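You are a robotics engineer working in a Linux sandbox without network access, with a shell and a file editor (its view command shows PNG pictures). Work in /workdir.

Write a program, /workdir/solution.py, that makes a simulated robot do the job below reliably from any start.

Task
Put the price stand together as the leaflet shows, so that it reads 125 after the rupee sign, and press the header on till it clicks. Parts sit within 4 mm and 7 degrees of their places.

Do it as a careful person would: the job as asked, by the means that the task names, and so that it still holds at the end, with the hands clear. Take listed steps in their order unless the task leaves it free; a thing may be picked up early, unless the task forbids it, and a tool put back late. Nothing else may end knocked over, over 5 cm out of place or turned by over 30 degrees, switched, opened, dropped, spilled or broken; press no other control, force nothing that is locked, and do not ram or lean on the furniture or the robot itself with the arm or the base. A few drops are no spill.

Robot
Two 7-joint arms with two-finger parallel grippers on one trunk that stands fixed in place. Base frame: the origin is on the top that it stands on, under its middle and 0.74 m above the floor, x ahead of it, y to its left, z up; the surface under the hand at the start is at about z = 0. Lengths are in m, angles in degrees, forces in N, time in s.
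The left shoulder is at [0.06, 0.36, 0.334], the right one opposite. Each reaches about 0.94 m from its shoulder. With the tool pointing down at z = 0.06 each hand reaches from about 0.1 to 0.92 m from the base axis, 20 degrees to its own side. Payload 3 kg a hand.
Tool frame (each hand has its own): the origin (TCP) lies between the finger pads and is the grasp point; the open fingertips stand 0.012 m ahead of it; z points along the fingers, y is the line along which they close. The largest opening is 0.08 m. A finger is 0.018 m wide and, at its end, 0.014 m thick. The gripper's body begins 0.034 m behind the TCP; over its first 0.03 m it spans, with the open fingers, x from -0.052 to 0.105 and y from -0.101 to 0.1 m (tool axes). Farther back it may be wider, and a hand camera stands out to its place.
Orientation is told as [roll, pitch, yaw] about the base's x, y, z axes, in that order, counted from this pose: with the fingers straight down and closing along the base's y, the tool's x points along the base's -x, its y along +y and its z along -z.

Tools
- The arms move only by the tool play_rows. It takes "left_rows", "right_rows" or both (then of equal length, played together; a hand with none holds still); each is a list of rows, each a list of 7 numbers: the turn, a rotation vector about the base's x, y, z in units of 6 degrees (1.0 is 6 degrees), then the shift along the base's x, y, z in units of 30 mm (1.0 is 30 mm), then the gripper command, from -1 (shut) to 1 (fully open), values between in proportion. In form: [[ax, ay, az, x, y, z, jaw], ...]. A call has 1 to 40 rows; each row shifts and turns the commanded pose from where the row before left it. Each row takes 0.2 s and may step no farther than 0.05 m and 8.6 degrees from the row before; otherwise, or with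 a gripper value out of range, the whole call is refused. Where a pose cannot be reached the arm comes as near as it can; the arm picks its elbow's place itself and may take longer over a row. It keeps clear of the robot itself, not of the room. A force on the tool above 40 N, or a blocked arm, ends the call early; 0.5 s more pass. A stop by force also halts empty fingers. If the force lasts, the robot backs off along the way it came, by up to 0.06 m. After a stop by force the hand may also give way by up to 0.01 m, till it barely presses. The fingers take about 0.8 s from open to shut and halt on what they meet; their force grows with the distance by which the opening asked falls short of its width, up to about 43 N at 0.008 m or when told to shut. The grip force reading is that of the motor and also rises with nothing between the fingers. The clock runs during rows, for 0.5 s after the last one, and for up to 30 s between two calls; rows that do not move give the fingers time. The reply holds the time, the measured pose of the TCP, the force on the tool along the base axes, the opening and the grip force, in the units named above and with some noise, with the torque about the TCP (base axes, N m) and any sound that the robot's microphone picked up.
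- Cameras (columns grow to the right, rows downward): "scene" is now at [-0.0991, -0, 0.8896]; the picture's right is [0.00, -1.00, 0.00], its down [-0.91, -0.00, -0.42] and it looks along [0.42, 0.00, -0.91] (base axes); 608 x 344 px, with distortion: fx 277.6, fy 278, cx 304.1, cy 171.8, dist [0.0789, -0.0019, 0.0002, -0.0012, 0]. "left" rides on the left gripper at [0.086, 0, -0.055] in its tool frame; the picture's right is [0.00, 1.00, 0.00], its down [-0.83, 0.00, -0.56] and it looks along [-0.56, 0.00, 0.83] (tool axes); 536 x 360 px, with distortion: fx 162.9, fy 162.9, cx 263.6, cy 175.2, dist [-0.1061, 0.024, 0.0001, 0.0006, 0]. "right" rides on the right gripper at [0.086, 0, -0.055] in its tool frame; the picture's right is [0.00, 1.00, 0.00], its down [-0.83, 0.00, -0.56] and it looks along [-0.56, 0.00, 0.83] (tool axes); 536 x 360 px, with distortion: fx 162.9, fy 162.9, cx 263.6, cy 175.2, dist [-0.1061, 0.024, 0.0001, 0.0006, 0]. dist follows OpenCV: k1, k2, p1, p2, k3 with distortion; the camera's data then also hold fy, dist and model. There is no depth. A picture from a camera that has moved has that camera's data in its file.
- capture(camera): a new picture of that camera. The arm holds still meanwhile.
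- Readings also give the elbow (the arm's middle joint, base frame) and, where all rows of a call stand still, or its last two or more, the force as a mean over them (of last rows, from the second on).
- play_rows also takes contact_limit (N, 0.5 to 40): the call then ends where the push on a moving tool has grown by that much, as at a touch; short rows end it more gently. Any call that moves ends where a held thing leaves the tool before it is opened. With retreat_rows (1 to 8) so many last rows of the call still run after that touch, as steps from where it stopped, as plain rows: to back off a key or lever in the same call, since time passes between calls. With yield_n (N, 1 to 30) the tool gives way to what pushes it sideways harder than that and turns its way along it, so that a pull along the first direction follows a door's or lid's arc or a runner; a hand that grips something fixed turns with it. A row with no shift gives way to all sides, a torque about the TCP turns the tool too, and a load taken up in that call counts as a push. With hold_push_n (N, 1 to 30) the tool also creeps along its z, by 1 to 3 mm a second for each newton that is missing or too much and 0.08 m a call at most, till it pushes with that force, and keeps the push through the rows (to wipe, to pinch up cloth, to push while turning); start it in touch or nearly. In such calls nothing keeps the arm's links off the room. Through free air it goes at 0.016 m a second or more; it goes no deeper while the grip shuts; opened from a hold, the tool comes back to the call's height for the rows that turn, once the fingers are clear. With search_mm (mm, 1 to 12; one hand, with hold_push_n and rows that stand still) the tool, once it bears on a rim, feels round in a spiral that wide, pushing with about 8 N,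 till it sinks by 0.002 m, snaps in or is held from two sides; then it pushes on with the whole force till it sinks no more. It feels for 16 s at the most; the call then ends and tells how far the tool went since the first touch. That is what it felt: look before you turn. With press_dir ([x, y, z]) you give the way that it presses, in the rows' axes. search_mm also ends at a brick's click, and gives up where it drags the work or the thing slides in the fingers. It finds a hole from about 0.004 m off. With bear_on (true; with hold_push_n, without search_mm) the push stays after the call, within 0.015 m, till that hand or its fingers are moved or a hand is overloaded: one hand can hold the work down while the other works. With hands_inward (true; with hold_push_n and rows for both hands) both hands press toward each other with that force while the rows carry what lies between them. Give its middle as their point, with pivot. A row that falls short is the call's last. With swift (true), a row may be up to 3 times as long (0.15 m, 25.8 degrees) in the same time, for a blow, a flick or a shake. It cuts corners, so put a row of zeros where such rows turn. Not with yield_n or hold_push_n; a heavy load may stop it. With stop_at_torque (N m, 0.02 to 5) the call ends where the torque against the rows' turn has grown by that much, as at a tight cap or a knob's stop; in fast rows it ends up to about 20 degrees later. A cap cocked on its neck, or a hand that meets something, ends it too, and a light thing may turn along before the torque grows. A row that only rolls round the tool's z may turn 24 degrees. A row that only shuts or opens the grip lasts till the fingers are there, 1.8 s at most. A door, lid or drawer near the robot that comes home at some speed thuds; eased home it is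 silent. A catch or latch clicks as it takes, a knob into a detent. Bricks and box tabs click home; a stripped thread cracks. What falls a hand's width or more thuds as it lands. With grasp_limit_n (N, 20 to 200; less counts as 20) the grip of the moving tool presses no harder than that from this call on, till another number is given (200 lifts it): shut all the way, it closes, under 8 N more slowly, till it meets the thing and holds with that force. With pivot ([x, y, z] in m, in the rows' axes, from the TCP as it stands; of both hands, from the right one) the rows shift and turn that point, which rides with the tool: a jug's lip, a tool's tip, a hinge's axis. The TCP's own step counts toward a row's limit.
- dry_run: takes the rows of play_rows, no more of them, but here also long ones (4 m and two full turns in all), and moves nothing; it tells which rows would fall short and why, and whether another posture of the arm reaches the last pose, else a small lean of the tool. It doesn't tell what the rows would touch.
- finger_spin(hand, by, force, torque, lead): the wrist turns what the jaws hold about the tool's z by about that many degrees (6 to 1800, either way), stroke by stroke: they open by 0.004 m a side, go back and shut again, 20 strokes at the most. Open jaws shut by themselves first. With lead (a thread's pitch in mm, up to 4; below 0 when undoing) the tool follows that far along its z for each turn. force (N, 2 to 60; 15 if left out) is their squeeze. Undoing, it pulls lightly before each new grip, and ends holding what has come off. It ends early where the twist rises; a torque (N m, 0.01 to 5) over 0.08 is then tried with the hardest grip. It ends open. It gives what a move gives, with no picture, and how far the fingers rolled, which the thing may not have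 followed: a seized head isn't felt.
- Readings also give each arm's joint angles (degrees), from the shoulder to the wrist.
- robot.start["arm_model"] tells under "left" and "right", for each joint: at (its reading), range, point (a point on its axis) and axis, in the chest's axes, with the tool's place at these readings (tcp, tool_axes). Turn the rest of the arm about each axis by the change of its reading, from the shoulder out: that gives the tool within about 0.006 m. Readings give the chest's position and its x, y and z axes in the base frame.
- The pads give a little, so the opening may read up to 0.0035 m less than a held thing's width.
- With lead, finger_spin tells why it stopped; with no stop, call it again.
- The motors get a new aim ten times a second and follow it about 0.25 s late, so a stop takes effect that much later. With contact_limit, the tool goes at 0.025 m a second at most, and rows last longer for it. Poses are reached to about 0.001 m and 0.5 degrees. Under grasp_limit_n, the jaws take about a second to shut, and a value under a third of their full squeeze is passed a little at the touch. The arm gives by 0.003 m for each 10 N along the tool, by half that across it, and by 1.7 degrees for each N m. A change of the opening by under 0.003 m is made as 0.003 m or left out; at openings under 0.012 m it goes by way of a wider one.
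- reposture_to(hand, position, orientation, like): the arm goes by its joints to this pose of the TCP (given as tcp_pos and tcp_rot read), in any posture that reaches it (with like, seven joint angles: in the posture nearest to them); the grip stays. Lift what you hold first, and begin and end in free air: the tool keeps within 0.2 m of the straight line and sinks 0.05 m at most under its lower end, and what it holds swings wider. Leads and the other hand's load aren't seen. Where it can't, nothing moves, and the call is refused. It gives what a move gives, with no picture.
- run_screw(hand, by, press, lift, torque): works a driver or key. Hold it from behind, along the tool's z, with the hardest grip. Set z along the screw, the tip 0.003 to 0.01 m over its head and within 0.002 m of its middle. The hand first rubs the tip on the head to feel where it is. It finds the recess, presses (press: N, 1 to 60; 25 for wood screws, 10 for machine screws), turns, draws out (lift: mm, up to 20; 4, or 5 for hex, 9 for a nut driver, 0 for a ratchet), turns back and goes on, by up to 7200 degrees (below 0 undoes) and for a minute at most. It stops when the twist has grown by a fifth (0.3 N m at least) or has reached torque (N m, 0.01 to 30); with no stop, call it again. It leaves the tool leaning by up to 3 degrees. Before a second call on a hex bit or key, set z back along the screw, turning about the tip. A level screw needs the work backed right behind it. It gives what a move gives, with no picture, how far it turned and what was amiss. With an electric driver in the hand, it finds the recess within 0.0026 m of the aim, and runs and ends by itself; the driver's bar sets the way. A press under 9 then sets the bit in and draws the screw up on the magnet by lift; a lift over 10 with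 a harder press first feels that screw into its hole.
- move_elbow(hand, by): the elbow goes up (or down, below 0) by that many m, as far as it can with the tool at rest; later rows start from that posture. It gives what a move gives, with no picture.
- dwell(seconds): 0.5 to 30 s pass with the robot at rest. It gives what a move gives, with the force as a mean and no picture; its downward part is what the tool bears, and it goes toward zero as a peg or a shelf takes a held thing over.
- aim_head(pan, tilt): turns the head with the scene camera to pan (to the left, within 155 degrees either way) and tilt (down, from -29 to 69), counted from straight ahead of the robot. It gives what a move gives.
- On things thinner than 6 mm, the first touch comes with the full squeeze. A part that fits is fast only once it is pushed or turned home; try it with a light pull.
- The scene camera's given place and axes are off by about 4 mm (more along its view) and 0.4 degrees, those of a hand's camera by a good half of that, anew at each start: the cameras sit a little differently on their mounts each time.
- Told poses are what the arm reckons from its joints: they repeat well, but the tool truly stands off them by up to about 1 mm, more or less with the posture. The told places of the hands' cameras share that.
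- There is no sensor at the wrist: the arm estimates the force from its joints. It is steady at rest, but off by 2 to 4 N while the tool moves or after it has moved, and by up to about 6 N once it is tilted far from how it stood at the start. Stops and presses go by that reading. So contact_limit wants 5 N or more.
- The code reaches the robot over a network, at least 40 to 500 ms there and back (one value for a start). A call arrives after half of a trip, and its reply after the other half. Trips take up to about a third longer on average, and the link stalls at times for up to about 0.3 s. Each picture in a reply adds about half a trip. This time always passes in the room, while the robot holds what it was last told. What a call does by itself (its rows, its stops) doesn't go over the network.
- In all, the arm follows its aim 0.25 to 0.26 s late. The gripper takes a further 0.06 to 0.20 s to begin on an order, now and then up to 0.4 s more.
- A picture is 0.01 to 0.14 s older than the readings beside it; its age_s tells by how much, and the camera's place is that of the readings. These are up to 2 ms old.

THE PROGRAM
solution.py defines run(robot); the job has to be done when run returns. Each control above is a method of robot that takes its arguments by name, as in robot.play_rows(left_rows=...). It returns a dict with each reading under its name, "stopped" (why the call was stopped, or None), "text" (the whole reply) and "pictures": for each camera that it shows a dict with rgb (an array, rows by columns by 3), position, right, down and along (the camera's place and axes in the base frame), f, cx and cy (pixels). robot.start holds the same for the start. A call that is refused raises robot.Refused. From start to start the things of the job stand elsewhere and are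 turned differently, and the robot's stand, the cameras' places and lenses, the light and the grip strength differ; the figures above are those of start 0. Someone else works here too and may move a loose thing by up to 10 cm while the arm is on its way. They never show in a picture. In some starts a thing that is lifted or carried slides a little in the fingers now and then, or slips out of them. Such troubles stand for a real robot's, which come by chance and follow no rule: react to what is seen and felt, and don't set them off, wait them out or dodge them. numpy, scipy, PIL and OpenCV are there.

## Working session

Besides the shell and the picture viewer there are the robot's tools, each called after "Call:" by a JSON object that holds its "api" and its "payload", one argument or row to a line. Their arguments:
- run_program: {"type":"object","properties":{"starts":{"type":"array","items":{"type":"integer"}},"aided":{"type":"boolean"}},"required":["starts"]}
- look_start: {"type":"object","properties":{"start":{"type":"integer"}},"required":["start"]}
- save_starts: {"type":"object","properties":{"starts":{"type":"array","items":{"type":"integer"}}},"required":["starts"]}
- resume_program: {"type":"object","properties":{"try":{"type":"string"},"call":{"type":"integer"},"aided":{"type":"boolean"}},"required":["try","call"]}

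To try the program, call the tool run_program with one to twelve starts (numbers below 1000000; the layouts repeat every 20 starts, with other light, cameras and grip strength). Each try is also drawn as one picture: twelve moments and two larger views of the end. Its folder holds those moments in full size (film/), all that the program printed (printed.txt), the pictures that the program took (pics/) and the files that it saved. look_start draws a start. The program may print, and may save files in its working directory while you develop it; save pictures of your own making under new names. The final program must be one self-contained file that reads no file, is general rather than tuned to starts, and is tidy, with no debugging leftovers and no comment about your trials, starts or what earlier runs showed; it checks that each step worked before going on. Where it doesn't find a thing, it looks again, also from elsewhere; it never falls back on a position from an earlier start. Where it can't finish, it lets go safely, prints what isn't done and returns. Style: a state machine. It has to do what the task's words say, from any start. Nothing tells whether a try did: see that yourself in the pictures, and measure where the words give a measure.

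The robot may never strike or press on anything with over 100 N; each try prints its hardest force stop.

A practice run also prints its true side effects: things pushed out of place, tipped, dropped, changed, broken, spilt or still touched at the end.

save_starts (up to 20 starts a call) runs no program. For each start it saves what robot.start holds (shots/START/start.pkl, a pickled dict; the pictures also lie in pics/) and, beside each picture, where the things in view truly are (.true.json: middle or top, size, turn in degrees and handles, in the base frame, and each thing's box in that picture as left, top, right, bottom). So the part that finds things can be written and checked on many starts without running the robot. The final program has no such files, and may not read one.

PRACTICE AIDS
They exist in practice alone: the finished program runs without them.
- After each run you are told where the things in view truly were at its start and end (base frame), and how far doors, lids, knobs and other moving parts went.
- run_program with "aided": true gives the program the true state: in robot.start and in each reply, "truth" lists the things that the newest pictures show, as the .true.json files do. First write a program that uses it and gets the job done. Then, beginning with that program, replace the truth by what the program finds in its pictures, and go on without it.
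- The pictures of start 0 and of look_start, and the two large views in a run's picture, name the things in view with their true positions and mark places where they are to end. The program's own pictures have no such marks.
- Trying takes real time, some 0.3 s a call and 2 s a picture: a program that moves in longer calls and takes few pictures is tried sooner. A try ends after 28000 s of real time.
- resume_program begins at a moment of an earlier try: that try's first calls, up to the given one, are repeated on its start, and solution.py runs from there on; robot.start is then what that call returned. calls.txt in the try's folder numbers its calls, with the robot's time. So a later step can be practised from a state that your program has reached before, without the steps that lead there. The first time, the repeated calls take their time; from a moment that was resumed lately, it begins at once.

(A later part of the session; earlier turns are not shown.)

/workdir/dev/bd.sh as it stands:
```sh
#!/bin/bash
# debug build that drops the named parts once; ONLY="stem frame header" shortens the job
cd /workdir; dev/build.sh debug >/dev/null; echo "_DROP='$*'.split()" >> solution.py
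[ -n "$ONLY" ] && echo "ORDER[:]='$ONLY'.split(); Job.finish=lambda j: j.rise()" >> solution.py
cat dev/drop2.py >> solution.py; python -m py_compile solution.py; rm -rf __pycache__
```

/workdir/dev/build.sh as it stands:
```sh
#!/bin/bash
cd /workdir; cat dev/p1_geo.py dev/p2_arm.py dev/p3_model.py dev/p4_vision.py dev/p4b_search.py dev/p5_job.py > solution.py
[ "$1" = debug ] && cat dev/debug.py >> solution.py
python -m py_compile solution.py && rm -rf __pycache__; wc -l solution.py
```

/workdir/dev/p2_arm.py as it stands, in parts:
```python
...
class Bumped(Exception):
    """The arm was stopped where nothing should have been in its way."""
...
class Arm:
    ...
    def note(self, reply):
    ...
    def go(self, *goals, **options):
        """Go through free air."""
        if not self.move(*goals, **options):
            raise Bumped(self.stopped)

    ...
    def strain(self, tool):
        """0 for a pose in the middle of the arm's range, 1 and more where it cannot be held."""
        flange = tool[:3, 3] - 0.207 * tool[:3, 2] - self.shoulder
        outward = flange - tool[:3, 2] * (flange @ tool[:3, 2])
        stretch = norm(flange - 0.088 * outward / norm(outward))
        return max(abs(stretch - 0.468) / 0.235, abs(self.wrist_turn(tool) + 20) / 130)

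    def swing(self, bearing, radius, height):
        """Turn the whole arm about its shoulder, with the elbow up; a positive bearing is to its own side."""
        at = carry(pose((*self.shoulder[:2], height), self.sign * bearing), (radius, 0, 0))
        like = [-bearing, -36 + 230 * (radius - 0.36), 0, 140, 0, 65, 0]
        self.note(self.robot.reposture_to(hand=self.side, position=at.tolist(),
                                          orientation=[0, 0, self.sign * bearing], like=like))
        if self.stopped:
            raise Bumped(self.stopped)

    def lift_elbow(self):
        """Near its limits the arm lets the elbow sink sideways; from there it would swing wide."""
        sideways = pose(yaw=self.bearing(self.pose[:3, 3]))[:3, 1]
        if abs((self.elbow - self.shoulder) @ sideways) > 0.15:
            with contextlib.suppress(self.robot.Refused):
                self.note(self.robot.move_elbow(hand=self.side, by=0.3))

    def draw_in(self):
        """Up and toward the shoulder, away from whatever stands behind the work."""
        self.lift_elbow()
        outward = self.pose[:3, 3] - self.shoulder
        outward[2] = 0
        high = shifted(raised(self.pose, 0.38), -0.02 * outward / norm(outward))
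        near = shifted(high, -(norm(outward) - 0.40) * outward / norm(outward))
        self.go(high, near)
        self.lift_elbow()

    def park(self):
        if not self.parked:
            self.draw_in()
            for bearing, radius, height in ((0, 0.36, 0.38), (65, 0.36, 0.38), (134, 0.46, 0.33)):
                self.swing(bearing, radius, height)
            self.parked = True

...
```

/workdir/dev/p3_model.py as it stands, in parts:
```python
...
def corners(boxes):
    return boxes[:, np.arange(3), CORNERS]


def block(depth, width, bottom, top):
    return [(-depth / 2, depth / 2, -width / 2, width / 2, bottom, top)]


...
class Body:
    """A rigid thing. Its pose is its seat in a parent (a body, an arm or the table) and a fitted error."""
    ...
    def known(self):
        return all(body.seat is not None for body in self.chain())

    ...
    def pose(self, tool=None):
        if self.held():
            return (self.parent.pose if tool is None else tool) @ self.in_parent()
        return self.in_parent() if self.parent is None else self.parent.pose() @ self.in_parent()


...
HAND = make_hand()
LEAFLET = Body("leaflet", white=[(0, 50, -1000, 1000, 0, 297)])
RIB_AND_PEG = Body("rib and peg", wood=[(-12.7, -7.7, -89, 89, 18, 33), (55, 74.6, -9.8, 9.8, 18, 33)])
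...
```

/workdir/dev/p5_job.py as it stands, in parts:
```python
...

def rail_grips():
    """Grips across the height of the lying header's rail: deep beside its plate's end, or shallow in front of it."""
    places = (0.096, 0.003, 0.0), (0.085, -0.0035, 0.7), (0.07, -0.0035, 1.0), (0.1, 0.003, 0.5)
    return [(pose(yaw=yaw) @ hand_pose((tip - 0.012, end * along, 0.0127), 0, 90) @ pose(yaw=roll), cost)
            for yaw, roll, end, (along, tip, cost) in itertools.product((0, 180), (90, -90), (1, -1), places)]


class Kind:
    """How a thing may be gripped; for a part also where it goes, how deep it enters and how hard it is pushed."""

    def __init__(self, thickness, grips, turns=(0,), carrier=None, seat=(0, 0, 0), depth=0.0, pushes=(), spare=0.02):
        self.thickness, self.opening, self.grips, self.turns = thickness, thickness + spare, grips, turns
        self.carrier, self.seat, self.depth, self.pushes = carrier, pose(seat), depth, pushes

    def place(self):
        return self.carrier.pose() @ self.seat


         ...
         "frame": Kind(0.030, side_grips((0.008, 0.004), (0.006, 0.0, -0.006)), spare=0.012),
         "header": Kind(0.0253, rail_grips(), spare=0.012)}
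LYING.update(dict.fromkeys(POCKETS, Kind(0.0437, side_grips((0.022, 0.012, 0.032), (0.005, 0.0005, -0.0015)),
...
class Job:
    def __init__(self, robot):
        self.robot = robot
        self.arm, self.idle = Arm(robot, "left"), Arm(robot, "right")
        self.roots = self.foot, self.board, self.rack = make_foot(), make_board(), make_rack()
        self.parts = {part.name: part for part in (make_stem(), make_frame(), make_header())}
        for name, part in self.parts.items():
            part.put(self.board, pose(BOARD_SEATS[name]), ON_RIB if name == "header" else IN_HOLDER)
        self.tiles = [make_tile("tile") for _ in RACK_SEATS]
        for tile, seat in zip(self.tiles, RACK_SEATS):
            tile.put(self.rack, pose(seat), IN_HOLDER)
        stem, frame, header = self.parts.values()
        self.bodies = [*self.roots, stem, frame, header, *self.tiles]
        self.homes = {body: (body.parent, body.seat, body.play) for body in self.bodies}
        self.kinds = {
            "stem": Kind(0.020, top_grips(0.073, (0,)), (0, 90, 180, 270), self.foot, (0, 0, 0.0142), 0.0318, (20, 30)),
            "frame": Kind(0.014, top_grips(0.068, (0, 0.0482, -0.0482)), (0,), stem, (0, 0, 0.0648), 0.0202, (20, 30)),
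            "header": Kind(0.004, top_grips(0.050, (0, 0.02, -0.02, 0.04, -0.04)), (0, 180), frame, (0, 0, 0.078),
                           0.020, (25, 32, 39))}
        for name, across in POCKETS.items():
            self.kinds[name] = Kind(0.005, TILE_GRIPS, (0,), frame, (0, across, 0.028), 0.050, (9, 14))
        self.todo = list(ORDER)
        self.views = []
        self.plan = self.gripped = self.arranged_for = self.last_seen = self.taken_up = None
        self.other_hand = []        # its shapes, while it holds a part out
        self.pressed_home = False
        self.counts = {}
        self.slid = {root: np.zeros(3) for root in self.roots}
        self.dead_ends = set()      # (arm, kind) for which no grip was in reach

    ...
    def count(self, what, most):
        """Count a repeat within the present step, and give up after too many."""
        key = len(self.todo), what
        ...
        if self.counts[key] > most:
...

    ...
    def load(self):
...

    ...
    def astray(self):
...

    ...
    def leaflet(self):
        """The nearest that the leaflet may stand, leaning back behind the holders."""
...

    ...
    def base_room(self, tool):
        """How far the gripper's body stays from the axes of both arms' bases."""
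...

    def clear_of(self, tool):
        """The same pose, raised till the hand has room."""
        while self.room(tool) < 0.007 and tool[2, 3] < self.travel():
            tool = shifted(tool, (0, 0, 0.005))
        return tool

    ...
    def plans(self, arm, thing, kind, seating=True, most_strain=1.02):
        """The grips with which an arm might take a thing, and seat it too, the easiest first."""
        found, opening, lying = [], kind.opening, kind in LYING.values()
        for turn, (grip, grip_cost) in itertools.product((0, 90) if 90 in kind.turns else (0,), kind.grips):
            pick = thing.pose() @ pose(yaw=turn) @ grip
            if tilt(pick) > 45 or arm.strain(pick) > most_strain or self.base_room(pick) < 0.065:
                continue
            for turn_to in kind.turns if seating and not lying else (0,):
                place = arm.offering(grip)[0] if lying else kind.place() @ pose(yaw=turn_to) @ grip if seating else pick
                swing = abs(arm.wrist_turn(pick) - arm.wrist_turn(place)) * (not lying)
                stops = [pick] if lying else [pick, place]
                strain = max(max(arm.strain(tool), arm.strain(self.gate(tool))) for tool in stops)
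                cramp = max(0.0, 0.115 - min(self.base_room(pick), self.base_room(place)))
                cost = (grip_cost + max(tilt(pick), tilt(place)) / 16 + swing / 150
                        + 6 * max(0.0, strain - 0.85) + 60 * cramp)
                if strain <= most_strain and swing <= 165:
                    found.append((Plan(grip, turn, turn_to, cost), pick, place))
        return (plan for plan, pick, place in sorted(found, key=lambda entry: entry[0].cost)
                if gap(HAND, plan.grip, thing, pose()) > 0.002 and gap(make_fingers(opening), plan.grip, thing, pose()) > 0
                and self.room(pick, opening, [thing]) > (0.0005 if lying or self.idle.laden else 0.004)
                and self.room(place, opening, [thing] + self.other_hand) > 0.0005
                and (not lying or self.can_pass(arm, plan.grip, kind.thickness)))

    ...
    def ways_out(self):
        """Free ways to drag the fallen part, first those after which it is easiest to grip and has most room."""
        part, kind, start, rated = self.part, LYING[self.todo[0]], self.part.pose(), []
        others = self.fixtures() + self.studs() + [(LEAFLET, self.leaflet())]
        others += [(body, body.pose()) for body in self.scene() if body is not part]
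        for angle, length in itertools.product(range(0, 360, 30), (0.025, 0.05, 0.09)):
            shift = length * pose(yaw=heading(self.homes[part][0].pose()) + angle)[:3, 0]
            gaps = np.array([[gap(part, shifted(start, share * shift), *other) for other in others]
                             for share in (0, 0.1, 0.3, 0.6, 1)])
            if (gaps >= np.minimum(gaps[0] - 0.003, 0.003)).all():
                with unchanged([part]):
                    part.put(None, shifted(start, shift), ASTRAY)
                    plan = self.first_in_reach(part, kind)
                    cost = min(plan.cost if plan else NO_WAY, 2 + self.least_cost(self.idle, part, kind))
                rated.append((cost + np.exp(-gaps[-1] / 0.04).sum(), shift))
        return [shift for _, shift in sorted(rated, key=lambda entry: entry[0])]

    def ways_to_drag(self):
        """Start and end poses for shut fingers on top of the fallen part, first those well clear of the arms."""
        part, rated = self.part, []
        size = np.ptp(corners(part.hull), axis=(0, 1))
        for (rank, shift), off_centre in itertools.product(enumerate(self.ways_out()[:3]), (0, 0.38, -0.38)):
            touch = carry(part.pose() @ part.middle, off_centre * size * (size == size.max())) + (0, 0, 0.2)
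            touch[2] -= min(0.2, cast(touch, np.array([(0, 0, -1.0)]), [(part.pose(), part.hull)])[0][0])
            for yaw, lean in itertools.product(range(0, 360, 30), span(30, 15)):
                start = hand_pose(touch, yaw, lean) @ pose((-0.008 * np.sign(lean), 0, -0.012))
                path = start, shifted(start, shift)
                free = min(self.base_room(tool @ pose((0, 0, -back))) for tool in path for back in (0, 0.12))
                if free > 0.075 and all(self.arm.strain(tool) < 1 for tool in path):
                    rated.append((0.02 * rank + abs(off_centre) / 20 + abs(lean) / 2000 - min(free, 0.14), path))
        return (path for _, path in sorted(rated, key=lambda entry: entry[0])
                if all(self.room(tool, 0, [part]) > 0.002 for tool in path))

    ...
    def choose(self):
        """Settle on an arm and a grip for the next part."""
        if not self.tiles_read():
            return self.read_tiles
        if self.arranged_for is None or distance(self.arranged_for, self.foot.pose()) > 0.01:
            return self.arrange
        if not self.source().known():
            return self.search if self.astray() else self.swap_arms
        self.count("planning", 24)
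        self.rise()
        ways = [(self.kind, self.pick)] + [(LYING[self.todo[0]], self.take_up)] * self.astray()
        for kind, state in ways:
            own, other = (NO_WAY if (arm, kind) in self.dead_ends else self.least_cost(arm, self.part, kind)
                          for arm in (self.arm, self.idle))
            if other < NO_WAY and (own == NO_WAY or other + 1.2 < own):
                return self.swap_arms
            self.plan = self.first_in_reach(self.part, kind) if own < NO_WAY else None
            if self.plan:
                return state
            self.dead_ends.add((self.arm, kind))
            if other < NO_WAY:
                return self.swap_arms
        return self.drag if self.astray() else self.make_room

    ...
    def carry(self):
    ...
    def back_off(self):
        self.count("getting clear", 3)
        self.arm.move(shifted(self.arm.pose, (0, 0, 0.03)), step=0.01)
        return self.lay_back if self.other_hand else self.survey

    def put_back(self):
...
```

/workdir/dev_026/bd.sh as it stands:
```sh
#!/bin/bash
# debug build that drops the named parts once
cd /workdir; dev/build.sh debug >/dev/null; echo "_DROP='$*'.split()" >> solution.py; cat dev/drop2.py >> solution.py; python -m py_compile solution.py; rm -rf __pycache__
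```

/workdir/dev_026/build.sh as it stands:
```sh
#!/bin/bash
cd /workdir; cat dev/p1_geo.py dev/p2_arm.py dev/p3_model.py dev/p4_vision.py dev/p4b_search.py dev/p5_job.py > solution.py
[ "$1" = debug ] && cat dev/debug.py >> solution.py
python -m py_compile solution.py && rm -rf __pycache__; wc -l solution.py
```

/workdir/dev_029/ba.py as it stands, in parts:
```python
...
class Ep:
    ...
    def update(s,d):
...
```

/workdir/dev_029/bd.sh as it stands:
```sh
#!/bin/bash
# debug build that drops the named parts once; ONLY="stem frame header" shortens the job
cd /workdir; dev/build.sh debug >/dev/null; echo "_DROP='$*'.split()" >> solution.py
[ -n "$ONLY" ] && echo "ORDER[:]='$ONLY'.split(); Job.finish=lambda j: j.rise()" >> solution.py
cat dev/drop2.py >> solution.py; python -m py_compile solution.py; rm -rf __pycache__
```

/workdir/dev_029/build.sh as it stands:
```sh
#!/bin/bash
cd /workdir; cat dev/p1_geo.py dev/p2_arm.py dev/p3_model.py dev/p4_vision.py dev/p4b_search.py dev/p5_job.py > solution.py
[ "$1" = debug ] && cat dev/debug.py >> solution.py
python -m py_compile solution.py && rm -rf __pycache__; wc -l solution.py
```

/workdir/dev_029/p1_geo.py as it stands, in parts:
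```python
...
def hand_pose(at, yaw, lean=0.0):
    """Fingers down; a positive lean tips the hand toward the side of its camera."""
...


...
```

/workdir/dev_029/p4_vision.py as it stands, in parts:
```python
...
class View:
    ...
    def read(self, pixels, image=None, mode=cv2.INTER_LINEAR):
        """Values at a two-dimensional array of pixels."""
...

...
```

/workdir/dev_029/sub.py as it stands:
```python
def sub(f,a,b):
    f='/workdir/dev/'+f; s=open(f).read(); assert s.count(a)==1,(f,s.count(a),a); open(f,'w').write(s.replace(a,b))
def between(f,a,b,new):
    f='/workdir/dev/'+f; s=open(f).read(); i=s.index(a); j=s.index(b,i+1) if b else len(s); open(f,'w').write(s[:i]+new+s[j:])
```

View /workdir/runs/033_start143/film.png

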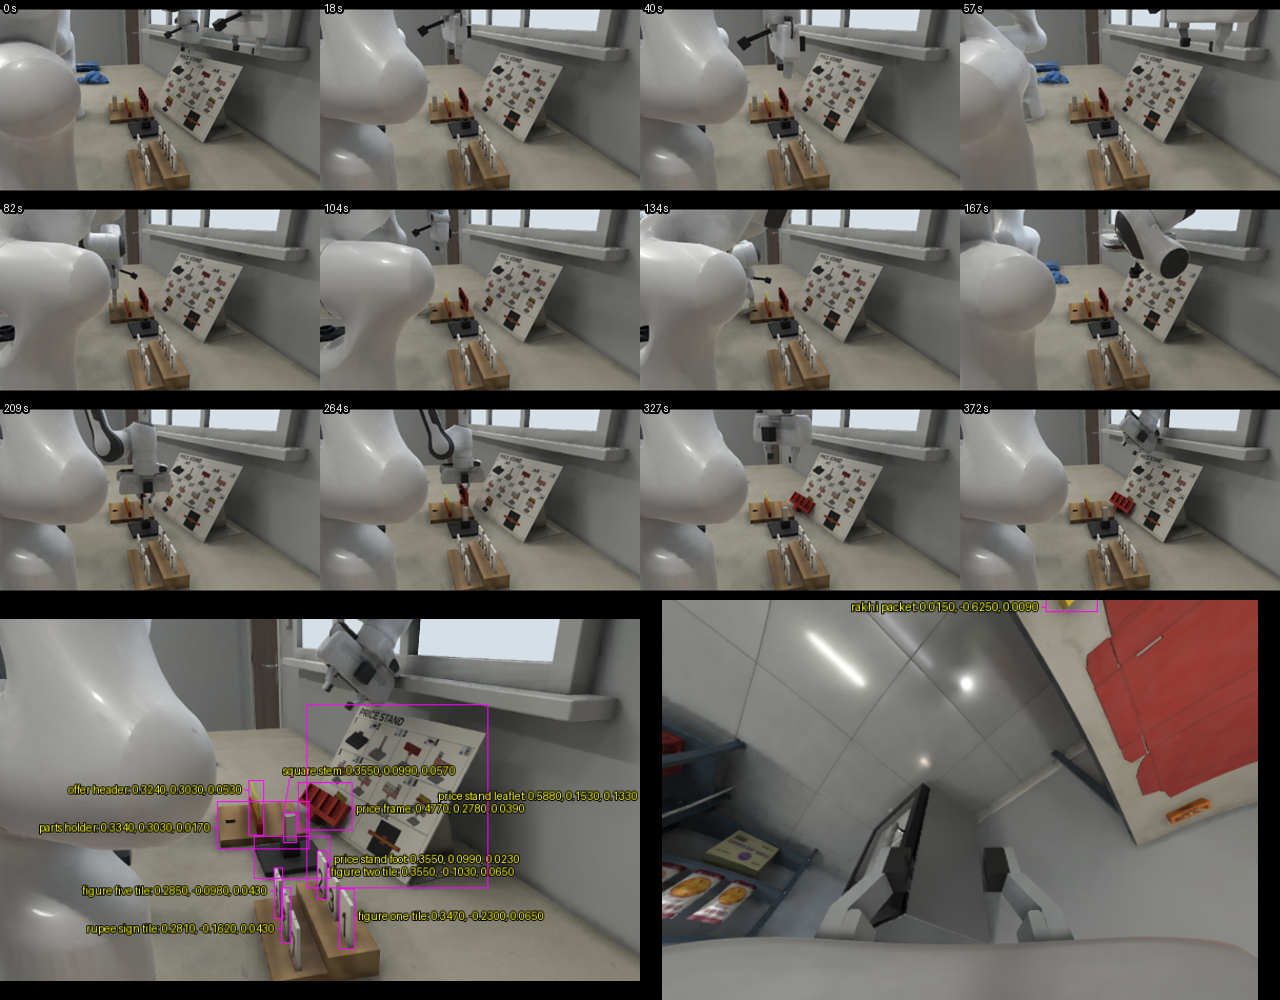

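```bash
cd /workdir && python - <<'E'
exec(open('/workdir/dev/sub.py').read())
f='p2_arm.py'
between(f,'    def swing(self','    def lift_elbow','''    def station(self, bearing, radius, height):
        """The hand's pose with the wrist straight; a positive bearing is to the arm's own side."""
        return pose((*self.shoulder[:2], height), self.sign * bearing) @ hand_pose((radius, 0, 0), 0)

    def swing(self, bearing, radius, height):
        """Turn the whole arm about its shoulder, with the elbow up."""
        like = [-bearing, -36 + 230 * (radius - 0.36), 0, 140, 0, 65, 0]
        self.note(self.robot.reposture_to(hand=self.side, position=self.station(bearing, radius, height)[:3, 3].tolist(),
                                          orientation=[0, 0, self.sign * bearing], like=like))
        if self.stopped:
            raise Bumped(self.stopped)

''')
sub(f,'''        self.go(high, near)
        self.lift_elbow()
''','''        self.go(high, near)
''')
sub(f,'''            for bearing, radius, height in ((0, 0.36, 0.38), (65, 0.36, 0.38), (134, 0.46, 0.33)):
                self.swing(bearing, radius, height)
''','''            self.go(self.station(0, 0.38, 0.4), self.station(40, 0.38, 0.4))
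            self.swing(70, 0.36, 0.38)
            self.swing(134, 0.46, 0.33)
''')
f='p5_job.py'
between(f,'def rail_grips','class Kind:','''def height_grips(height, offsets, tips):
    """Grips across a lying part's height, off its middle to leave room for the other hand."""
    return [(pose(yaw=yaw) @ hand_pose((tip - 0.012, end * offset, height / 2), 0, 90) @ pose(yaw=roll),
             20 * abs(offset - offsets[0]) + 150 * (tips[0] - tip))
            for yaw, roll, end, offset, tip in itertools.product((0, 180), (90, -90), (1, -1), offsets, tips)]


''')
sub(f,'''Kind(0.0253, rail_grips(), spare=0.012)''','''Kind(0.07, height_grips(0.07, (0.074, 0.058, 0.042), (0.004, 0.002, -0.0005)), spare=0.01)''')
sub(f,'''(0.025, 0.05, 0.09)):''','''(0.014, 0.027, 0.05, 0.09)):''')
sub(f,'''            if (gaps >= np.minimum(gaps[0] - 0.003, 0.003)).all():''','''            if (gaps >= np.where(gaps[0] < 0.002, gaps[0] - 0.005, 0.001)).all():''')
sub(f,'''    def clear_of(self, tool):''','''    def fits(self, tool):
        """Whether hand and wrist stay off the arms' bases, and off the wall and its sill behind the leaflet."""
        farthest = carry(tool, corners(np.vstack([HAND.boxes, WRIST.boxes])))[..., 0].max()
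        return self.base_room(tool) > 0.065 and farthest < self.leaflet()[0, 3] + 0.25

    def clear_of(self, tool):''')
sub(f,'''arm.strain(pick) > most_strain or self.base_room(pick) < 0.065:''','''arm.strain(pick) > most_strain or not self.fits(pick):''')
sub(f,'''if free > 0.075 and all(self.arm.strain(tool) < 1 for tool in path):''','''if free > 0.075 and all(self.arm.strain(tool) < 1 and self.fits(tool) for tool in path):''')
sub('p3_model.py','''LEAFLET = Body(''','''WRIST = Body("wrist", robot=block(100, 100, -330, -130))
LEAFLET = Body(''')
sub(f,'''        self.count("getting clear", 3)
''','''        self.count("getting clear", 3)
        if self.way and self.astray() and not self.load():
            self.dead_ends.add((self.arm, self.way))
''')
sub(f,'''            if self.plan:
                return state
''','''            if self.plan:
                self.way = kind
                return state
''')
sub(f,'''self.plan = self.gripped = self''','''self.plan = self.way = self.gripped = self''')
E
grep -n "self.rack.pose()" dev/p5_job.py; sed -n '/def survey/,/def read_tiles/p' dev/p5_job.py | tail -14
```

```text
160:        return pose((self.rack.pose()[0, 3] + 0.1, 0, 0), pitch=27)
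424:        deepest = max(root.pose()[0, 3], self.rack.pose()[0, 3] + 0.05)       # the leaflet stands behind
        self.views = []
        across = -self.arm.sign
        for look_outs in LOOK_OUTS:
            self.look(*[hand_pose((x, 0.03 + across * y, TRAVEL + 0.02), across * yaw) for x, y, yaw in look_outs])
            if self.track(*needed):
                for root in self.roots:
                    if not root.known():
                        self.locate(root)
                return self.carry if self.load() else self.choose
        if self.load():
            raise Trouble("the foot was not found")
        return self.swap_arms

    def read_tiles(self):
```

```bash
cd /workdir && cat dev/layouts.py | head -30; python - <<'E'
import json,glob,numpy as np
for s in range(20):
    T={}
    for f in glob.glob(f'/workdir/shots/{s}/**/*.true.json',recursive=True):
        t=json.load(open(f)); t=t['things'] if isinstance(t,dict) else t
        T.update({x['name']:x for x in t})
    g=lambda n:np.array(T[n]['centre'][:2]) if n in T else np.array([np.nan]*2)
    F,B,R,L=g('price stand foot'),g('parts holder'),g('tile holder'),g('price stand leaflet')
    m=np.nanmedian([F[0],B[0],R[0]])
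    print(s,'foot',F,'board',B,'rack',R,'leaf',L,T.get('price stand leaflet',{}).get('yaw'),'med-rack %.3f'%(m-R[0]),'leaf-med %.3f'%(L[0]-m),'r_stem %.3f'%np.hypot(B[0]-.105-.06,B[1]-.36))
E
```

```text
"""best plan per part and arm in every layout, without the robot"""
import sys,json,glob,pickle
exec(''.join(open(f'/workdir/dev/{f}.py').read() for f in('p1_geo','p2_arm','p3_model','p4_vision','p4b_search','p5_job')))
class R: pass
def job_for(s):
    t={}
    for f in glob.glob(f'/workdir/shots/{s}/**/*.true.json',recursive=True):
        x=json.load(open(f)); t.update({y['name']:y for y in (x['things'] if isinstance(x,dict) else x)})
    t.setdefault('parts holder',dict(centre=[.212,.2],yaw=-90)); t.setdefault('tile holder',dict(centre=[.275,-.2],yaw=-90))
    r=R(); r.start=pickle.load(open(f'/workdir/shots/{s}/start.pkl','rb')); j=Job(r)
    for b,n in((j.foot,'price stand foot'),(j.board,'parts holder'),(j.rack,'tile holder')):
        h=t[n]['yaw']+90; b.put(None,pose((*t[n]['centre'][:2],0),wrap(h+7,90)-7 if b is j.foot else h),ON_TABLE)
    for tile,n in zip(j.tiles,['5','rupee','7','2','3','1']): tile.name=n; j.parts[n]=tile
    return j
if __name__=='__main__':
  import time; np.set_printoptions(precision=1,suppress=True)
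  for s in sys.argv[1:]:
    s,*d=s.split(','); j=job_for(int(s)); t=time.time()
    if d: j.foot.seat=shifted(j.foot.seat,(float(d[0])/1e3,float(d[1])/1e3,0))
    c=j.outlook(ORDER); print(s,d,c,end=' ')
    if c.max()==NO_WAY:
        for costs,sh in j.rated_shifts(j.foot,ORDER):
            if (costs==NO_WAY).sum()<(c==NO_WAY).sum(): print('->',(sh*1e3).round(),costs,end=' '); break
    print('%.0fs'%(time.time()-t),flush=True)
0 foot [0.293 0.029] board [0.281 0.277] rack [ 0.269 -0.219] leaf [0.502 0.031] -90.0 med-rack 0.012 leaf-med 0.221 r_stem 0.143
1 foot [0.28  0.079] board [0.332 0.329] rack [ 0.316 -0.162] leaf [0.582 0.102] -91.0 med-rack 0.000 leaf-med 0.266 r_stem 0.170
2 foot [0.226 0.   ] board [0.232 0.258] rack [ 0.213 -0.209] leaf [ 0.473 -0.008] -94.0 med-rack 0.013 leaf-med 0.247 r_stem 0.122
3 foot [0.356 0.098] board [0.334 0.303] rack [ 0.316 -0.164] leaf [0.587 0.153] -81.0 med-rack 0.018 leaf-med 0.253 r_stem 0.178
4 foot [0.302 0.027] board [0.331 0.301] rack [ 0.325 -0.205] leaf [0.559 0.112] -94.0 med-rack 0.000 leaf-med 0.234 r_stem 0.176
5 foot [0.289 0.059] board [0.285 0.333] rack [ 0.265 -0.158] leaf [0.531 0.049] -91.0 med-rack 0.020 leaf-med 0.246 r_stem 0.123
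6 foot [0.318 0.035] board [0.284 0.264] rack [nan nan] leaf [0.526 0.019] -88.0 med-rack nan leaf-med 0.225 r_stem 0.153
7 foot [0.314 0.045] board [0.33  0.305] rack [ 0.328 -0.16 ] leaf [0.588 0.018] -83.0 med-rack 0.000 leaf-med 0.260 r_stem 0.174
8 foot [ 0.303 -0.032] board [0.329 0.25 ] rack [ 0.326 -0.255] leaf [ 0.566 -0.057] -90.0 med-rack 0.000 leaf-med 0.240 r_stem 0.197
9 foot [0.263 0.1  ] board [0.326 0.349] rack [ 0.33  -0.105] leaf [0.583 0.22 ] -84.0 med-rack -0.004 leaf-med 0.257 r_stem 0.161
10 foot [0.361 0.108] board [0.332 0.403] rack [ 0.325 -0.107] leaf [0.58 0.2 ] -86.0 med-rack 0.007 leaf-med 0.248 r_stem 0.172
11 foot [0.246 0.025] board [0.275 0.269] rack [ 0.252 -0.214] leaf [0.536 0.003] -93.0 med-rack 0.000 leaf-med 0.284 r_stem 0.143
12 foot [0.229 0.008] board [0.278 0.26 ] rack [ 0.28  -0.208] leaf [ 0.514 -0.014] -90.0 med-rack -0.002 leaf-med 0.236 r_stem 0.151
13 foot [ 0.327 -0.042] board [0.333 0.204] rack [ 0.31  -0.262] leaf [0.587 0.043] -95.0 med-rack 0.017 leaf-med 0.260 r_stem 0.229
14 foot [0.295 0.051] board [0.284 0.298] rack [ 0.27  -0.163] leaf [0.526 0.114] -93.0 med-rack 0.014 leaf-med 0.242 r_stem 0.134
15 foot [0.198 0.027] board [0.226 0.273] rack [ 0.217 -0.206] leaf [0.485 0.057] -97.0 med-rack 0.000 leaf-med 0.268 r_stem 0.106
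16 foot [ 0.309 -0.032] board [0.327 0.232] rack [ 0.328 -0.26 ] leaf [ 0.563 -0.04 ] -91.0 med-rack -0.001 leaf-med 0.236 r_stem 0.206
17 foot [0.286 0.063] board [0.328 0.304] rack [ 0.299 -0.164] leaf [0.583 0.134] -98.0 med-rack 0.000 leaf-med 0.284 r_stem 0.172
18 foot [ 0.163 -0.038] board [nan nan] rack [ 0.212 -0.262] leaf [ 0.431 -0.125] -91.0 med-rack -0.024 leaf-med 0.243 r_stem nan
19 foot [0.215 0.057] board [0.275 0.27 ] rack [ 0.269 -0.214] leaf [0.514 0.102] -85.0 med-rack 0.000 leaf-med 0.245 r_stem 0.142
```

```bash
cd /workdir && python - <<'E'
exec(open('/workdir/dev/sub.py').read())
f='p5_job.py'
sub(f,'''        return pose((self.rack.pose()[0, 3] + 0.1, 0, 0), pitch=27)''','''        return pose((np.median([root.pose()[0, 3] for root in self.roots if root.known()]) + 0.1, 0, 0), pitch=27)''')
sub(f,'''self.rack.pose()[0, 3] + 0.05)       # the leaflet stands behind''','''self.leaflet()[0, 3] - 0.055)''')
E
python dev/layouts.py 0 2 8 10 13 15 16 18 19; python dev/stray2.py 2>&1 | grep -i head | cut -c1-200
```

```text
0 [] [0.6 0.2 0.3 0.2 0.1 1.6 0.1] 0s
2 [] [2.5 0.  0.5 1.  6.  6.  1. ] -> [36. 21.  0.] [2.5 0.  0.4 1.  1.6 0.1 1. ] 11s
8 [] [0.1 0.2 0.3 0.5 0.2 6.  0.1] -> [ 0. 42.  0.] [0.1 0.2 0.3 0.5 0.2 0.2 0.2] 12s
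10 [] [2.7 0.6 0.4 0.3 0.3 0.2 1.6] 0s
13 [] [0.1 0.  0.4 0.6 0.3 6.  0.1] -> [-25.  14.   0.] [0.1 0.  0.4 0.6 0.3 0.3 0.2] 9s
15 [] [2.7 0.3 0.7 0.8 0.3 0.3 2.3] 0s
16 [] [0.2 0.2 0.3 0.7 0.2 6.  0.2] -> [-29.   0.   0.] [0.2 0.2 0.3 0.6 0.2 0.2 0.2] 11s
18 [] [0.4 0.6 2.5 2.3 0.  0.  0.2] 0s
19 [] [0.7 0.1 6.  0.8 0.1 0.6 0.1] -> [-21. -36.   0.] [0.7 0.1 1.2 0.3 0.  0.  0.1] 11s
140:header  [310. 278.  31.] [ 0.2  1.4 -0. ] t78/80 up1 | L top None side None take None | R top None side None take None 0s
141:header  [355. 333.  37.] [-0.7 -1.4  0. ] t72/72 up1 | L top None side None take None | R top None side None take None 0s
144:header  [355. 300.  36.] [-1.1 -0.1  0.2] t73/73 up1 | L top None side None take None | R top None side c1.7 [-12. -74.  35.] take c2.4 [ 0.  0. 50.] 0s
151:header  [302. 277.  31.] [ 0.3  0.  -0.4] t80/80 up1 | L top None side None take None | R top None side None take None 0s
152:header  [306. 264.  31.] [-0.8  0.1  0.3] t80/80 up1 | L top None side None take None | R top None side None take None 0s
157:header  [358. 298.  31.] [-2.  -0.6 -0.3] t79/80 up1 | L top None side None take None | R top None side None take None 0s
```

```bash
cd /workdir && ONLY="stem frame header" dev/bd.sh frame header
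```

```text
(no output)
```

Call:
{"api": "run_program", "payload": {
  "starts": [140,171,142,143,145,149,155,158],
  "aided": true
}}

```text
start 140: the program ran to its end; ended at 600 s after 313 calls; force stops 0; side effects: none; picture: runs/034_start140/film.png
truly, at the start (base frame, m): price stand foot middle [0.293, 0.029, 0.023], turned -23.0 degrees; square stem middle [0.213, 0.269, 0.049], turned -83.0 degrees; price frame middle [0.345, 0.285, 0.057], turned -83.0 degrees; rupee sign tile middle [0.235, -0.211, 0.043], turned -102.0 degrees; figure one tile middle [0.289, -0.289, 0.065], turned -102.0 degrees; figure two tile middle [0.317, -0.164, 0.065], turned -102.0 degrees; figure five tile middle [0.249, -0.149, 0.043], turned -102.0 degrees; offer header middle [0.271, 0.276, 0.053], turned -83.0 degrees; price stand leaflet middle [0.502, 0.03, 0.133], turned -90.0 degrees; parts holder middle [0.281, 0.277, 0.017], turned -83.0 degrees; figure three tile middle [0.303, -0.226, 0.065], turned -102.0 degrees
truly, at the end (base frame, m): price stand foot middle [0.293, 0.029, 0.023], turned -23.0 degrees; square stem middle [0.293, 0.029, 0.057], turned -113.0 degrees; price frame middle [0.293, 0.029, 0.118], turned -113.0 degrees; rupee sign tile middle [0.235, -0.211, 0.043], turned -102.0 degrees; figure one tile middle [0.289, -0.289, 0.065], turned -102.0 degrees; figure two tile middle [0.317, -0.164, 0.065], turned -102.0 degrees; figure five tile middle [0.249, -0.149, 0.043], turned -102.0 degrees; offer header middle [0.293, 0.029, 0.192], turned -113.0 degrees; price stand leaflet middle [0.504, 0.029, 0.133], turned -90.0 degrees; figure three tile middle [0.303, -0.226, 0.065], turned -102.0 degrees;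 parts holder middle [0.281, 0.277, 0.017], turned -83.0 degrees; tile holder middle [0.269, -0.219, 0.02], turned -102.0 degrees; rakhi packet middle [-0.035, -0.675, 0.009], turned -87.0 degrees; figure seven tile middle [0.221, -0.274, 0.043], turned -102.0 degrees

start 171: the program ran to its end; ended at 575 s after 369 calls; force stops 0; side effects: none; picture: runs/034_start171/film.png
truly, at the start (base frame, m): price stand foot middle [0.246, 0.025, 0.023], turned -51.0 degrees; square stem middle [0.21, 0.252, 0.049], turned -75.0 degrees; price frame middle [0.338, 0.286, 0.057], turned -75.0 degrees; rupee sign tile middle [0.218, -0.207, 0.043], turned -101.0 degrees; figure one tile middle [0.274, -0.284, 0.065], turned -101.0 degrees; figure two tile middle [0.299, -0.158, 0.065], turned -101.0 degrees; figure five tile middle [0.231, -0.145, 0.043], turned -101.0 degrees; offer header middle [0.266, 0.267, 0.053], turned -75.0 degrees; price stand leaflet middle [0.536, 0.003, 0.133], turned -93.0 degrees; figure three tile middle [0.287, -0.221, 0.065], turned -101.0 degrees; tile holder middle [0.252, -0.214, 0.02], turned -101.0 degrees; parts holder middle [0.275, 0.269, 0.017], turned -75.0 degrees; figure seven tile middle [0.205, -0.27, 0.043], turned -101.0 degrees
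truly, at the end (base frame, m): price stand foot middle [0.246, 0.025, 0.023], turned -51.0 degrees; square stem middle [0.246, 0.025, 0.057], turned -51.0 degrees; price frame middle [0.246, 0.025, 0.118], turned -141.0 degrees; rupee sign tile middle [0.218, -0.207, 0.043], turned -101.0 degrees; figure one tile middle [0.274, -0.284, 0.065], turned -101.0 degrees; figure two tile middle [0.299, -0.158, 0.065], turned -101.0 degrees; figure five tile middle [0.231, -0.145, 0.043], turned -101.0 degrees; offer header middle [0.246, 0.025, 0.192], turned -141.0 degrees; parts holder middle [0.276, 0.27, 0.017], turned -75.0 degrees; figure three tile middle [0.287, -0.221, 0.065], turned -101.0 degrees; price stand leaflet middle [0.536, 0.003, 0.133], turned -93.0 degrees; rakhi packet middle [-0.035, -0.675, 0.009], turned -87.0 degrees; tile holder middle [0.252, -0.214, 0.02], turned -101.0 degrees; figure seven tile middle [0.205, -0.27, 0.043], turned -101.0 degrees

start 142: the program ran to its end; ended at 584 s after 356 calls; force stops 0; side effects: none; picture: runs/034_start142/film.png
truly, at the start (base frame, m): price stand foot middle [0.226, 0.0, 0.023], turned 168.0 degrees; square stem middle [0.164, 0.261, 0.049], turned -93.0 degrees; price frame middle [0.296, 0.255, 0.057], turned -93.0 degrees; rupee sign tile middle [0.178, -0.209, 0.043], turned -91.0 degrees; figure one tile middle [0.248, -0.273, 0.065], turned -91.0 degrees; figure two tile middle [0.249, -0.145, 0.065], turned -91.0 degrees; figure five tile middle [0.179, -0.145, 0.043], turned -91.0 degrees; offer header middle [0.222, 0.258, 0.053], turned -93.0 degrees; price stand leaflet middle [0.473, -0.008, 0.133], turned -94.0 degrees; figure three tile middle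 [0.248, -0.209, 0.065], turned -91.0 degrees; tile holder middle [0.213, -0.209, 0.02], turned -91.0 degrees; figure seven tile middle [0.178, -0.273, 0.043], turned -91.0 degrees; parts holder middle [0.232, 0.258, 0.017], turned -93.0 degrees
truly, at the end (base frame, m): price stand foot middle [0.228, 0.001, 0.023], turned 168.0 degrees; square stem middle [0.227, 0.001, 0.057], turned -102.0 degrees; price frame middle [0.298, 0.256, 0.048], turned -93.0 degrees; rupee sign tile middle [0.178, -0.209, 0.043], turned -91.0 degrees; figure one tile middle [0.248, -0.273, 0.065], turned -91.0 degrees; figure two tile middle [0.249, -0.145, 0.065], turned -91.0 degrees; figure five tile middle [0.179, -0.145, 0.043], turned -91.0 degrees; offer header middle [0.259, 0.258, 0.053], turned -93.0 degrees; price stand leaflet middle [0.473, -0.008, 0.133], turned -94.0 degrees; parts holder middle [0.273, 0.257, 0.017], turned -93.0 degrees; figure three tile middle [0.248, -0.209, 0.065], turned -91.0 degrees
Not done: frame, header (taking up the fallen part did not succeed)

start 143: the program ran to its end; ended at 602 s after 342 calls; force stops 0; side effects: none; picture: runs/034_start143/film.png
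truly, at the start (base frame, m): price stand foot middle [0.356, 0.098, 0.023], turned 89.0 degrees; square stem middle [0.266, 0.308, 0.049], turned -95.0 degrees; price frame middle [0.398, 0.297, 0.057], turned -95.0 degrees; rupee sign tile middle [0.281, -0.162, 0.043], turned -93.0 degrees; figure one tile middle [0.347, -0.23, 0.065], turned -93.0 degrees; figure two tile middle [0.355, -0.103, 0.065], turned -93.0 degrees; figure five tile middle [0.285, -0.098, 0.043], turned -93.0 degrees; offer header middle [0.324, 0.303, 0.053], turned -95.0 degrees; price stand leaflet middle [0.587, 0.153, 0.133], turned -81.0 degrees; figure three tile middle [0.351, -0.166, 0.065], turned -93.0 degrees; parts holder middle [0.334, 0.303, 0.017], turned -95.0 degrees; tile holder middle [0.316, -0.164, 0.02], turned -93.0 degrees; figure seven tile middle [0.277, -0.226, 0.043], turned -93.0 degrees
truly, at the end (base frame, m): price stand foot middle [0.356, 0.101, 0.023], turned 89.0 degrees; square stem middle [0.355, 0.101, 0.057], turned -91.0 degrees; price frame middle [0.356, 0.101, 0.118], turned -90.0 degrees; rupee sign tile middle [0.281, -0.162, 0.043], turned -93.0 degrees; figure one tile middle [0.347, -0.23, 0.065], turned -93.0 degrees; figure two tile middle [0.355, -0.103, 0.065], turned -93.0 degrees; figure five tile middle [0.285, -0.098, 0.043], turned -93.0 degrees; offer header middle [0.356, 0.101, 0.192], turned -91.0 degrees; parts holder middle [0.332, 0.303, 0.017], turned -95.0 degrees; price stand leaflet middle [0.605, 0.152, 0.133], turned -85.0 degrees; figure three tile middle [0.351, -0.166, 0.065], turned -93.0 degrees; tile holder middle [0.316, -0.164, 0.02], turned -93.0 degrees; figure seven tile middle [0.277, -0.226,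 0.043], turned -93.0 degrees

start 145: the program ran to its end; ended at 597 s after 402 calls; force stops 0; side effects: none; picture: runs/034_start145/film.png
truly, at the start (base frame, m): price stand foot middle [0.289, 0.06, 0.023], turned 36.0 degrees; square stem middle [0.217, 0.325, 0.049], turned -83.0 degrees; price frame middle [0.349, 0.34, 0.057], turned -83.0 degrees; rupee sign tile middle [0.23, -0.156, 0.043], turned -94.0 degrees; figure one tile middle [0.296, -0.224, 0.065], turned -94.0 degrees; figure two tile middle [0.304, -0.097, 0.065], turned -94.0 degrees; figure five tile middle [0.234, -0.092, 0.043], turned -94.0 degrees; offer header middle [0.275, 0.332, 0.053], turned -83.0 degrees; price stand leaflet middle [0.531, 0.049, 0.133], turned -91.0 degrees; figure three tile middle [0.3, -0.161, 0.065], turned -94.0 degrees; parts holder middle [0.285, 0.333, 0.017], turned -83.0 degrees; tile holder middle [0.265, -0.158, 0.02], turned -94.0 degrees; figure seven tile middle [0.226, -0.22, 0.043], turned -94.0 degrees
truly, at the end (base frame, m): price stand foot middle [0.289, 0.06, 0.023], turned 36.0 degrees; square stem middle [0.289, 0.06, 0.057], turned -144.0 degrees; price frame middle [0.289, 0.059, 0.118], turned -144.0 degrees; rupee sign tile middle [0.23, -0.156, 0.043], turned -94.0 degrees; figure one tile middle [0.296, -0.224, 0.065], turned -94.0 degrees; figure two tile middle [0.304, -0.097, 0.065], turned -94.0 degrees; figure five tile middle [0.234, -0.092, 0.043], turned -94.0 degrees; offer header middle [0.289, 0.059, 0.192], turned 36.0 degrees; price stand leaflet middle [0.534, 0.048, 0.133], turned -92.0 degrees; figure three tile middle [0.3, -0.161, 0.065], turned -94.0 degrees; parts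 holder middle [0.284, 0.333, 0.017], turned -84.0 degrees; tile holder middle [0.265, -0.158, 0.02], turned -94.0 degrees; rakhi packet middle [-0.035, -0.625, 0.009], turned -87.0 degrees; figure seven tile middle [0.226, -0.22, 0.043], turned -94.0 degrees

start 149: the program ran to its end; ended at 709 s after 358 calls; force stops 0; side effects: none; picture: runs/034_start149/film.png
truly, at the start (base frame, m): price stand foot middle [0.263, 0.1, 0.023], turned 21.0 degrees; square stem middle [0.258, 0.354, 0.049], turned -94.0 degrees; price frame middle [0.39, 0.345, 0.057], turned -94.0 degrees; rupee sign tile middle [0.295, -0.108, 0.043], turned -86.0 degrees; figure one tile middle [0.369, -0.167, 0.065], turned -86.0 degrees; figure two tile middle [0.361, -0.039, 0.065], turned -86.0 degrees; figure five tile middle [0.291, -0.044, 0.043], turned -86.0 degrees; offer header middle [0.316, 0.35, 0.053], turned -94.0 degrees; price stand leaflet middle [0.583, 0.22, 0.133], turned -84.0 degrees; figure three tile middle [0.365, -0.103, 0.065], turned -86.0 degrees; parts holder middle [0.326, 0.349, 0.017], turned -94.0 degrees; tile holder middle [0.33, -0.105, 0.02], turned -86.0 degrees; figure seven tile middle [0.3, -0.172, 0.043], turned -86.0 degrees
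truly, at the end (base frame, m): price stand foot middle [0.263, 0.1, 0.023], turned 21.0 degrees; square stem middle [0.263, 0.1, 0.057], turned -69.0 degrees; price frame middle [0.263, 0.1, 0.118], turned -69.0 degrees; rupee sign tile middle [0.295, -0.108, 0.043], turned -86.0 degrees; figure one tile middle [0.369, -0.167, 0.065], turned -86.0 degrees; figure two tile middle [0.361, -0.039, 0.065], turned -86.0 degrees; figure five tile middle [0.291, -0.044, 0.043], turned -86.0 degrees; offer header middle [0.263, 0.1, 0.192], turned -69.0 degrees; figure three tile middle [0.365, -0.103, 0.065], turned -86.0 degrees; tile holder middle [0.33, -0.105, 0.02], turned -86.0 degrees; figure seven tile middle [0.3, -0.172, 0.043], turned -86.0 degrees; parts holder middle [0.326, 0.353, 0.017], turned -93.0 degrees; price stand leaflet middle [0.586, 0.219, 0.133], turned -85.0 degrees

start 155: the program ran to its end; ended at 410 s after 304 calls; force stops 0; side effects: none; picture: runs/034_start155/film.png
truly, at the start (base frame, m): price stand foot middle [0.198, 0.027, 0.023], turned -49.0 degrees; square stem middle [0.159, 0.281, 0.049], turned -96.0 degrees; price frame middle [0.291, 0.267, 0.057], turned -96.0 degrees; rupee sign tile middle [0.182, -0.207, 0.043], turned -88.0 degrees; figure one tile middle [0.254, -0.269, 0.065], turned -88.0 degrees; figure two tile middle [0.25, -0.141, 0.065], turned -88.0 degrees; figure five tile middle [0.18, -0.143, 0.043], turned -88.0 degrees; offer header middle [0.216, 0.274, 0.053], turned -96.0 degrees; price stand leaflet middle [0.485, 0.057, 0.133], turned -97.0 degrees; figure three tile middle [0.252, -0.205, 0.065], turned -88.0 degrees; tile holder middle [0.217, -0.206, 0.02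], turned -88.0 degrees; figure seven tile middle [0.184, -0.271, 0.043], turned -88.0 degrees; parts holder middle [0.226, 0.273, 0.017], turned -96.0 degrees
truly, at the end (base frame, m): price stand foot middle [0.198, 0.027, 0.023], turned -49.0 degrees; square stem middle [0.198, 0.027, 0.057], turned -139.0 degrees; price frame middle [0.198, 0.027, 0.118], turned -139.0 degrees; rupee sign tile middle [0.182, -0.207, 0.043], turned -88.0 degrees; figure one tile middle [0.254, -0.269, 0.065], turned -88.0 degrees; figure two tile middle [0.25, -0.141, 0.065], turned -88.0 degrees; figure five tile middle [0.18, -0.143, 0.043], turned -88.0 degrees; offer header middle [0.198, 0.027, 0.192], turned -139.0 degrees; figure three tile middle [0.252, -0.205, 0.065], turned -88.0 degrees; parts holder middle [0.266, 0.272, 0.017], turned -96.0 degrees; price stand leaflet middle [0.49, 0.055, 0.133], turned -98.0 degrees; tile holder middle [0.217, -0.206, 0.02], turned -88.0 degrees; figure seven tile middle [0.184, -0.271, 0.043], turned -88.0 degrees

start 158: the program ran to its end; ended at 472 s after 321 calls; force stops 0; side effects: none; picture: runs/034_start158/film.png
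truly, at the start (base frame, m): price stand foot middle [0.163, -0.038, 0.023], turned 76.0 degrees; square stem middle [0.162, 0.231, 0.049], turned -88.0 degrees; price frame middle [0.295, 0.236, 0.057], turned -88.0 degrees; rupee sign tile middle [0.177, -0.258, 0.043], turned -95.0 degrees; figure one tile middle [0.241, -0.328, 0.065], turned -95.0 degrees; figure two tile middle [0.252, -0.201, 0.065], turned -95.0 degrees; figure five tile middle [0.183, -0.195, 0.043], turned -95.0 degrees; offer header middle [0.22, 0.233, 0.053], turned -88.0 degrees; price stand leaflet middle [0.431, -0.125, 0.133], turned -91.0 degrees; figure three tile middle [0.247, -0.265, 0.065], turned -95.0 degrees; parts holder middle [0.23, 0.234, 0.017], turned -88.0 degrees; figure seven tile middle [0.171, -0.322, 0.043], turned -95.0 degrees; tile holder middle [0.212, -0.262, 0.02], turned -95.0 degrees
truly, at the end (base frame, m): price stand foot middle [0.163, -0.038, 0.023], turned 76.0 degrees; square stem middle [0.163, -0.038, 0.057], turned -104.0 degrees; price frame middle [0.164, -0.038, 0.118], turned -104.0 degrees; rupee sign tile middle [0.177, -0.258, 0.043], turned -95.0 degrees; figure one tile middle [0.241, -0.328, 0.065], turned -95.0 degrees; figure two tile middle [0.252, -0.201, 0.065], turned -95.0 degrees; figure five tile middle [0.183, -0.195, 0.043], turned -95.0 degrees; offer header middle [0.164, -0.038, 0.192], turned -104.0 degrees; figure three tile middle [0.247, -0.265, 0.065], turned -95.0 degrees; rakhi packet middle [-0.085, -0.725, 0.009], turned -87.0 degrees; price stand leaflet middle [0.431, -0.125, 0.133], turned -91.0 degrees; tile holder middle [0.212, -0.262, 0.02], turned -95.0 degrees; figure seven tile middle [0.171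, -0.322, 0.043], turned -95.0 degrees; parts holder middle [0.231, 0.234, 0.017], turned -88.0 degrees
```

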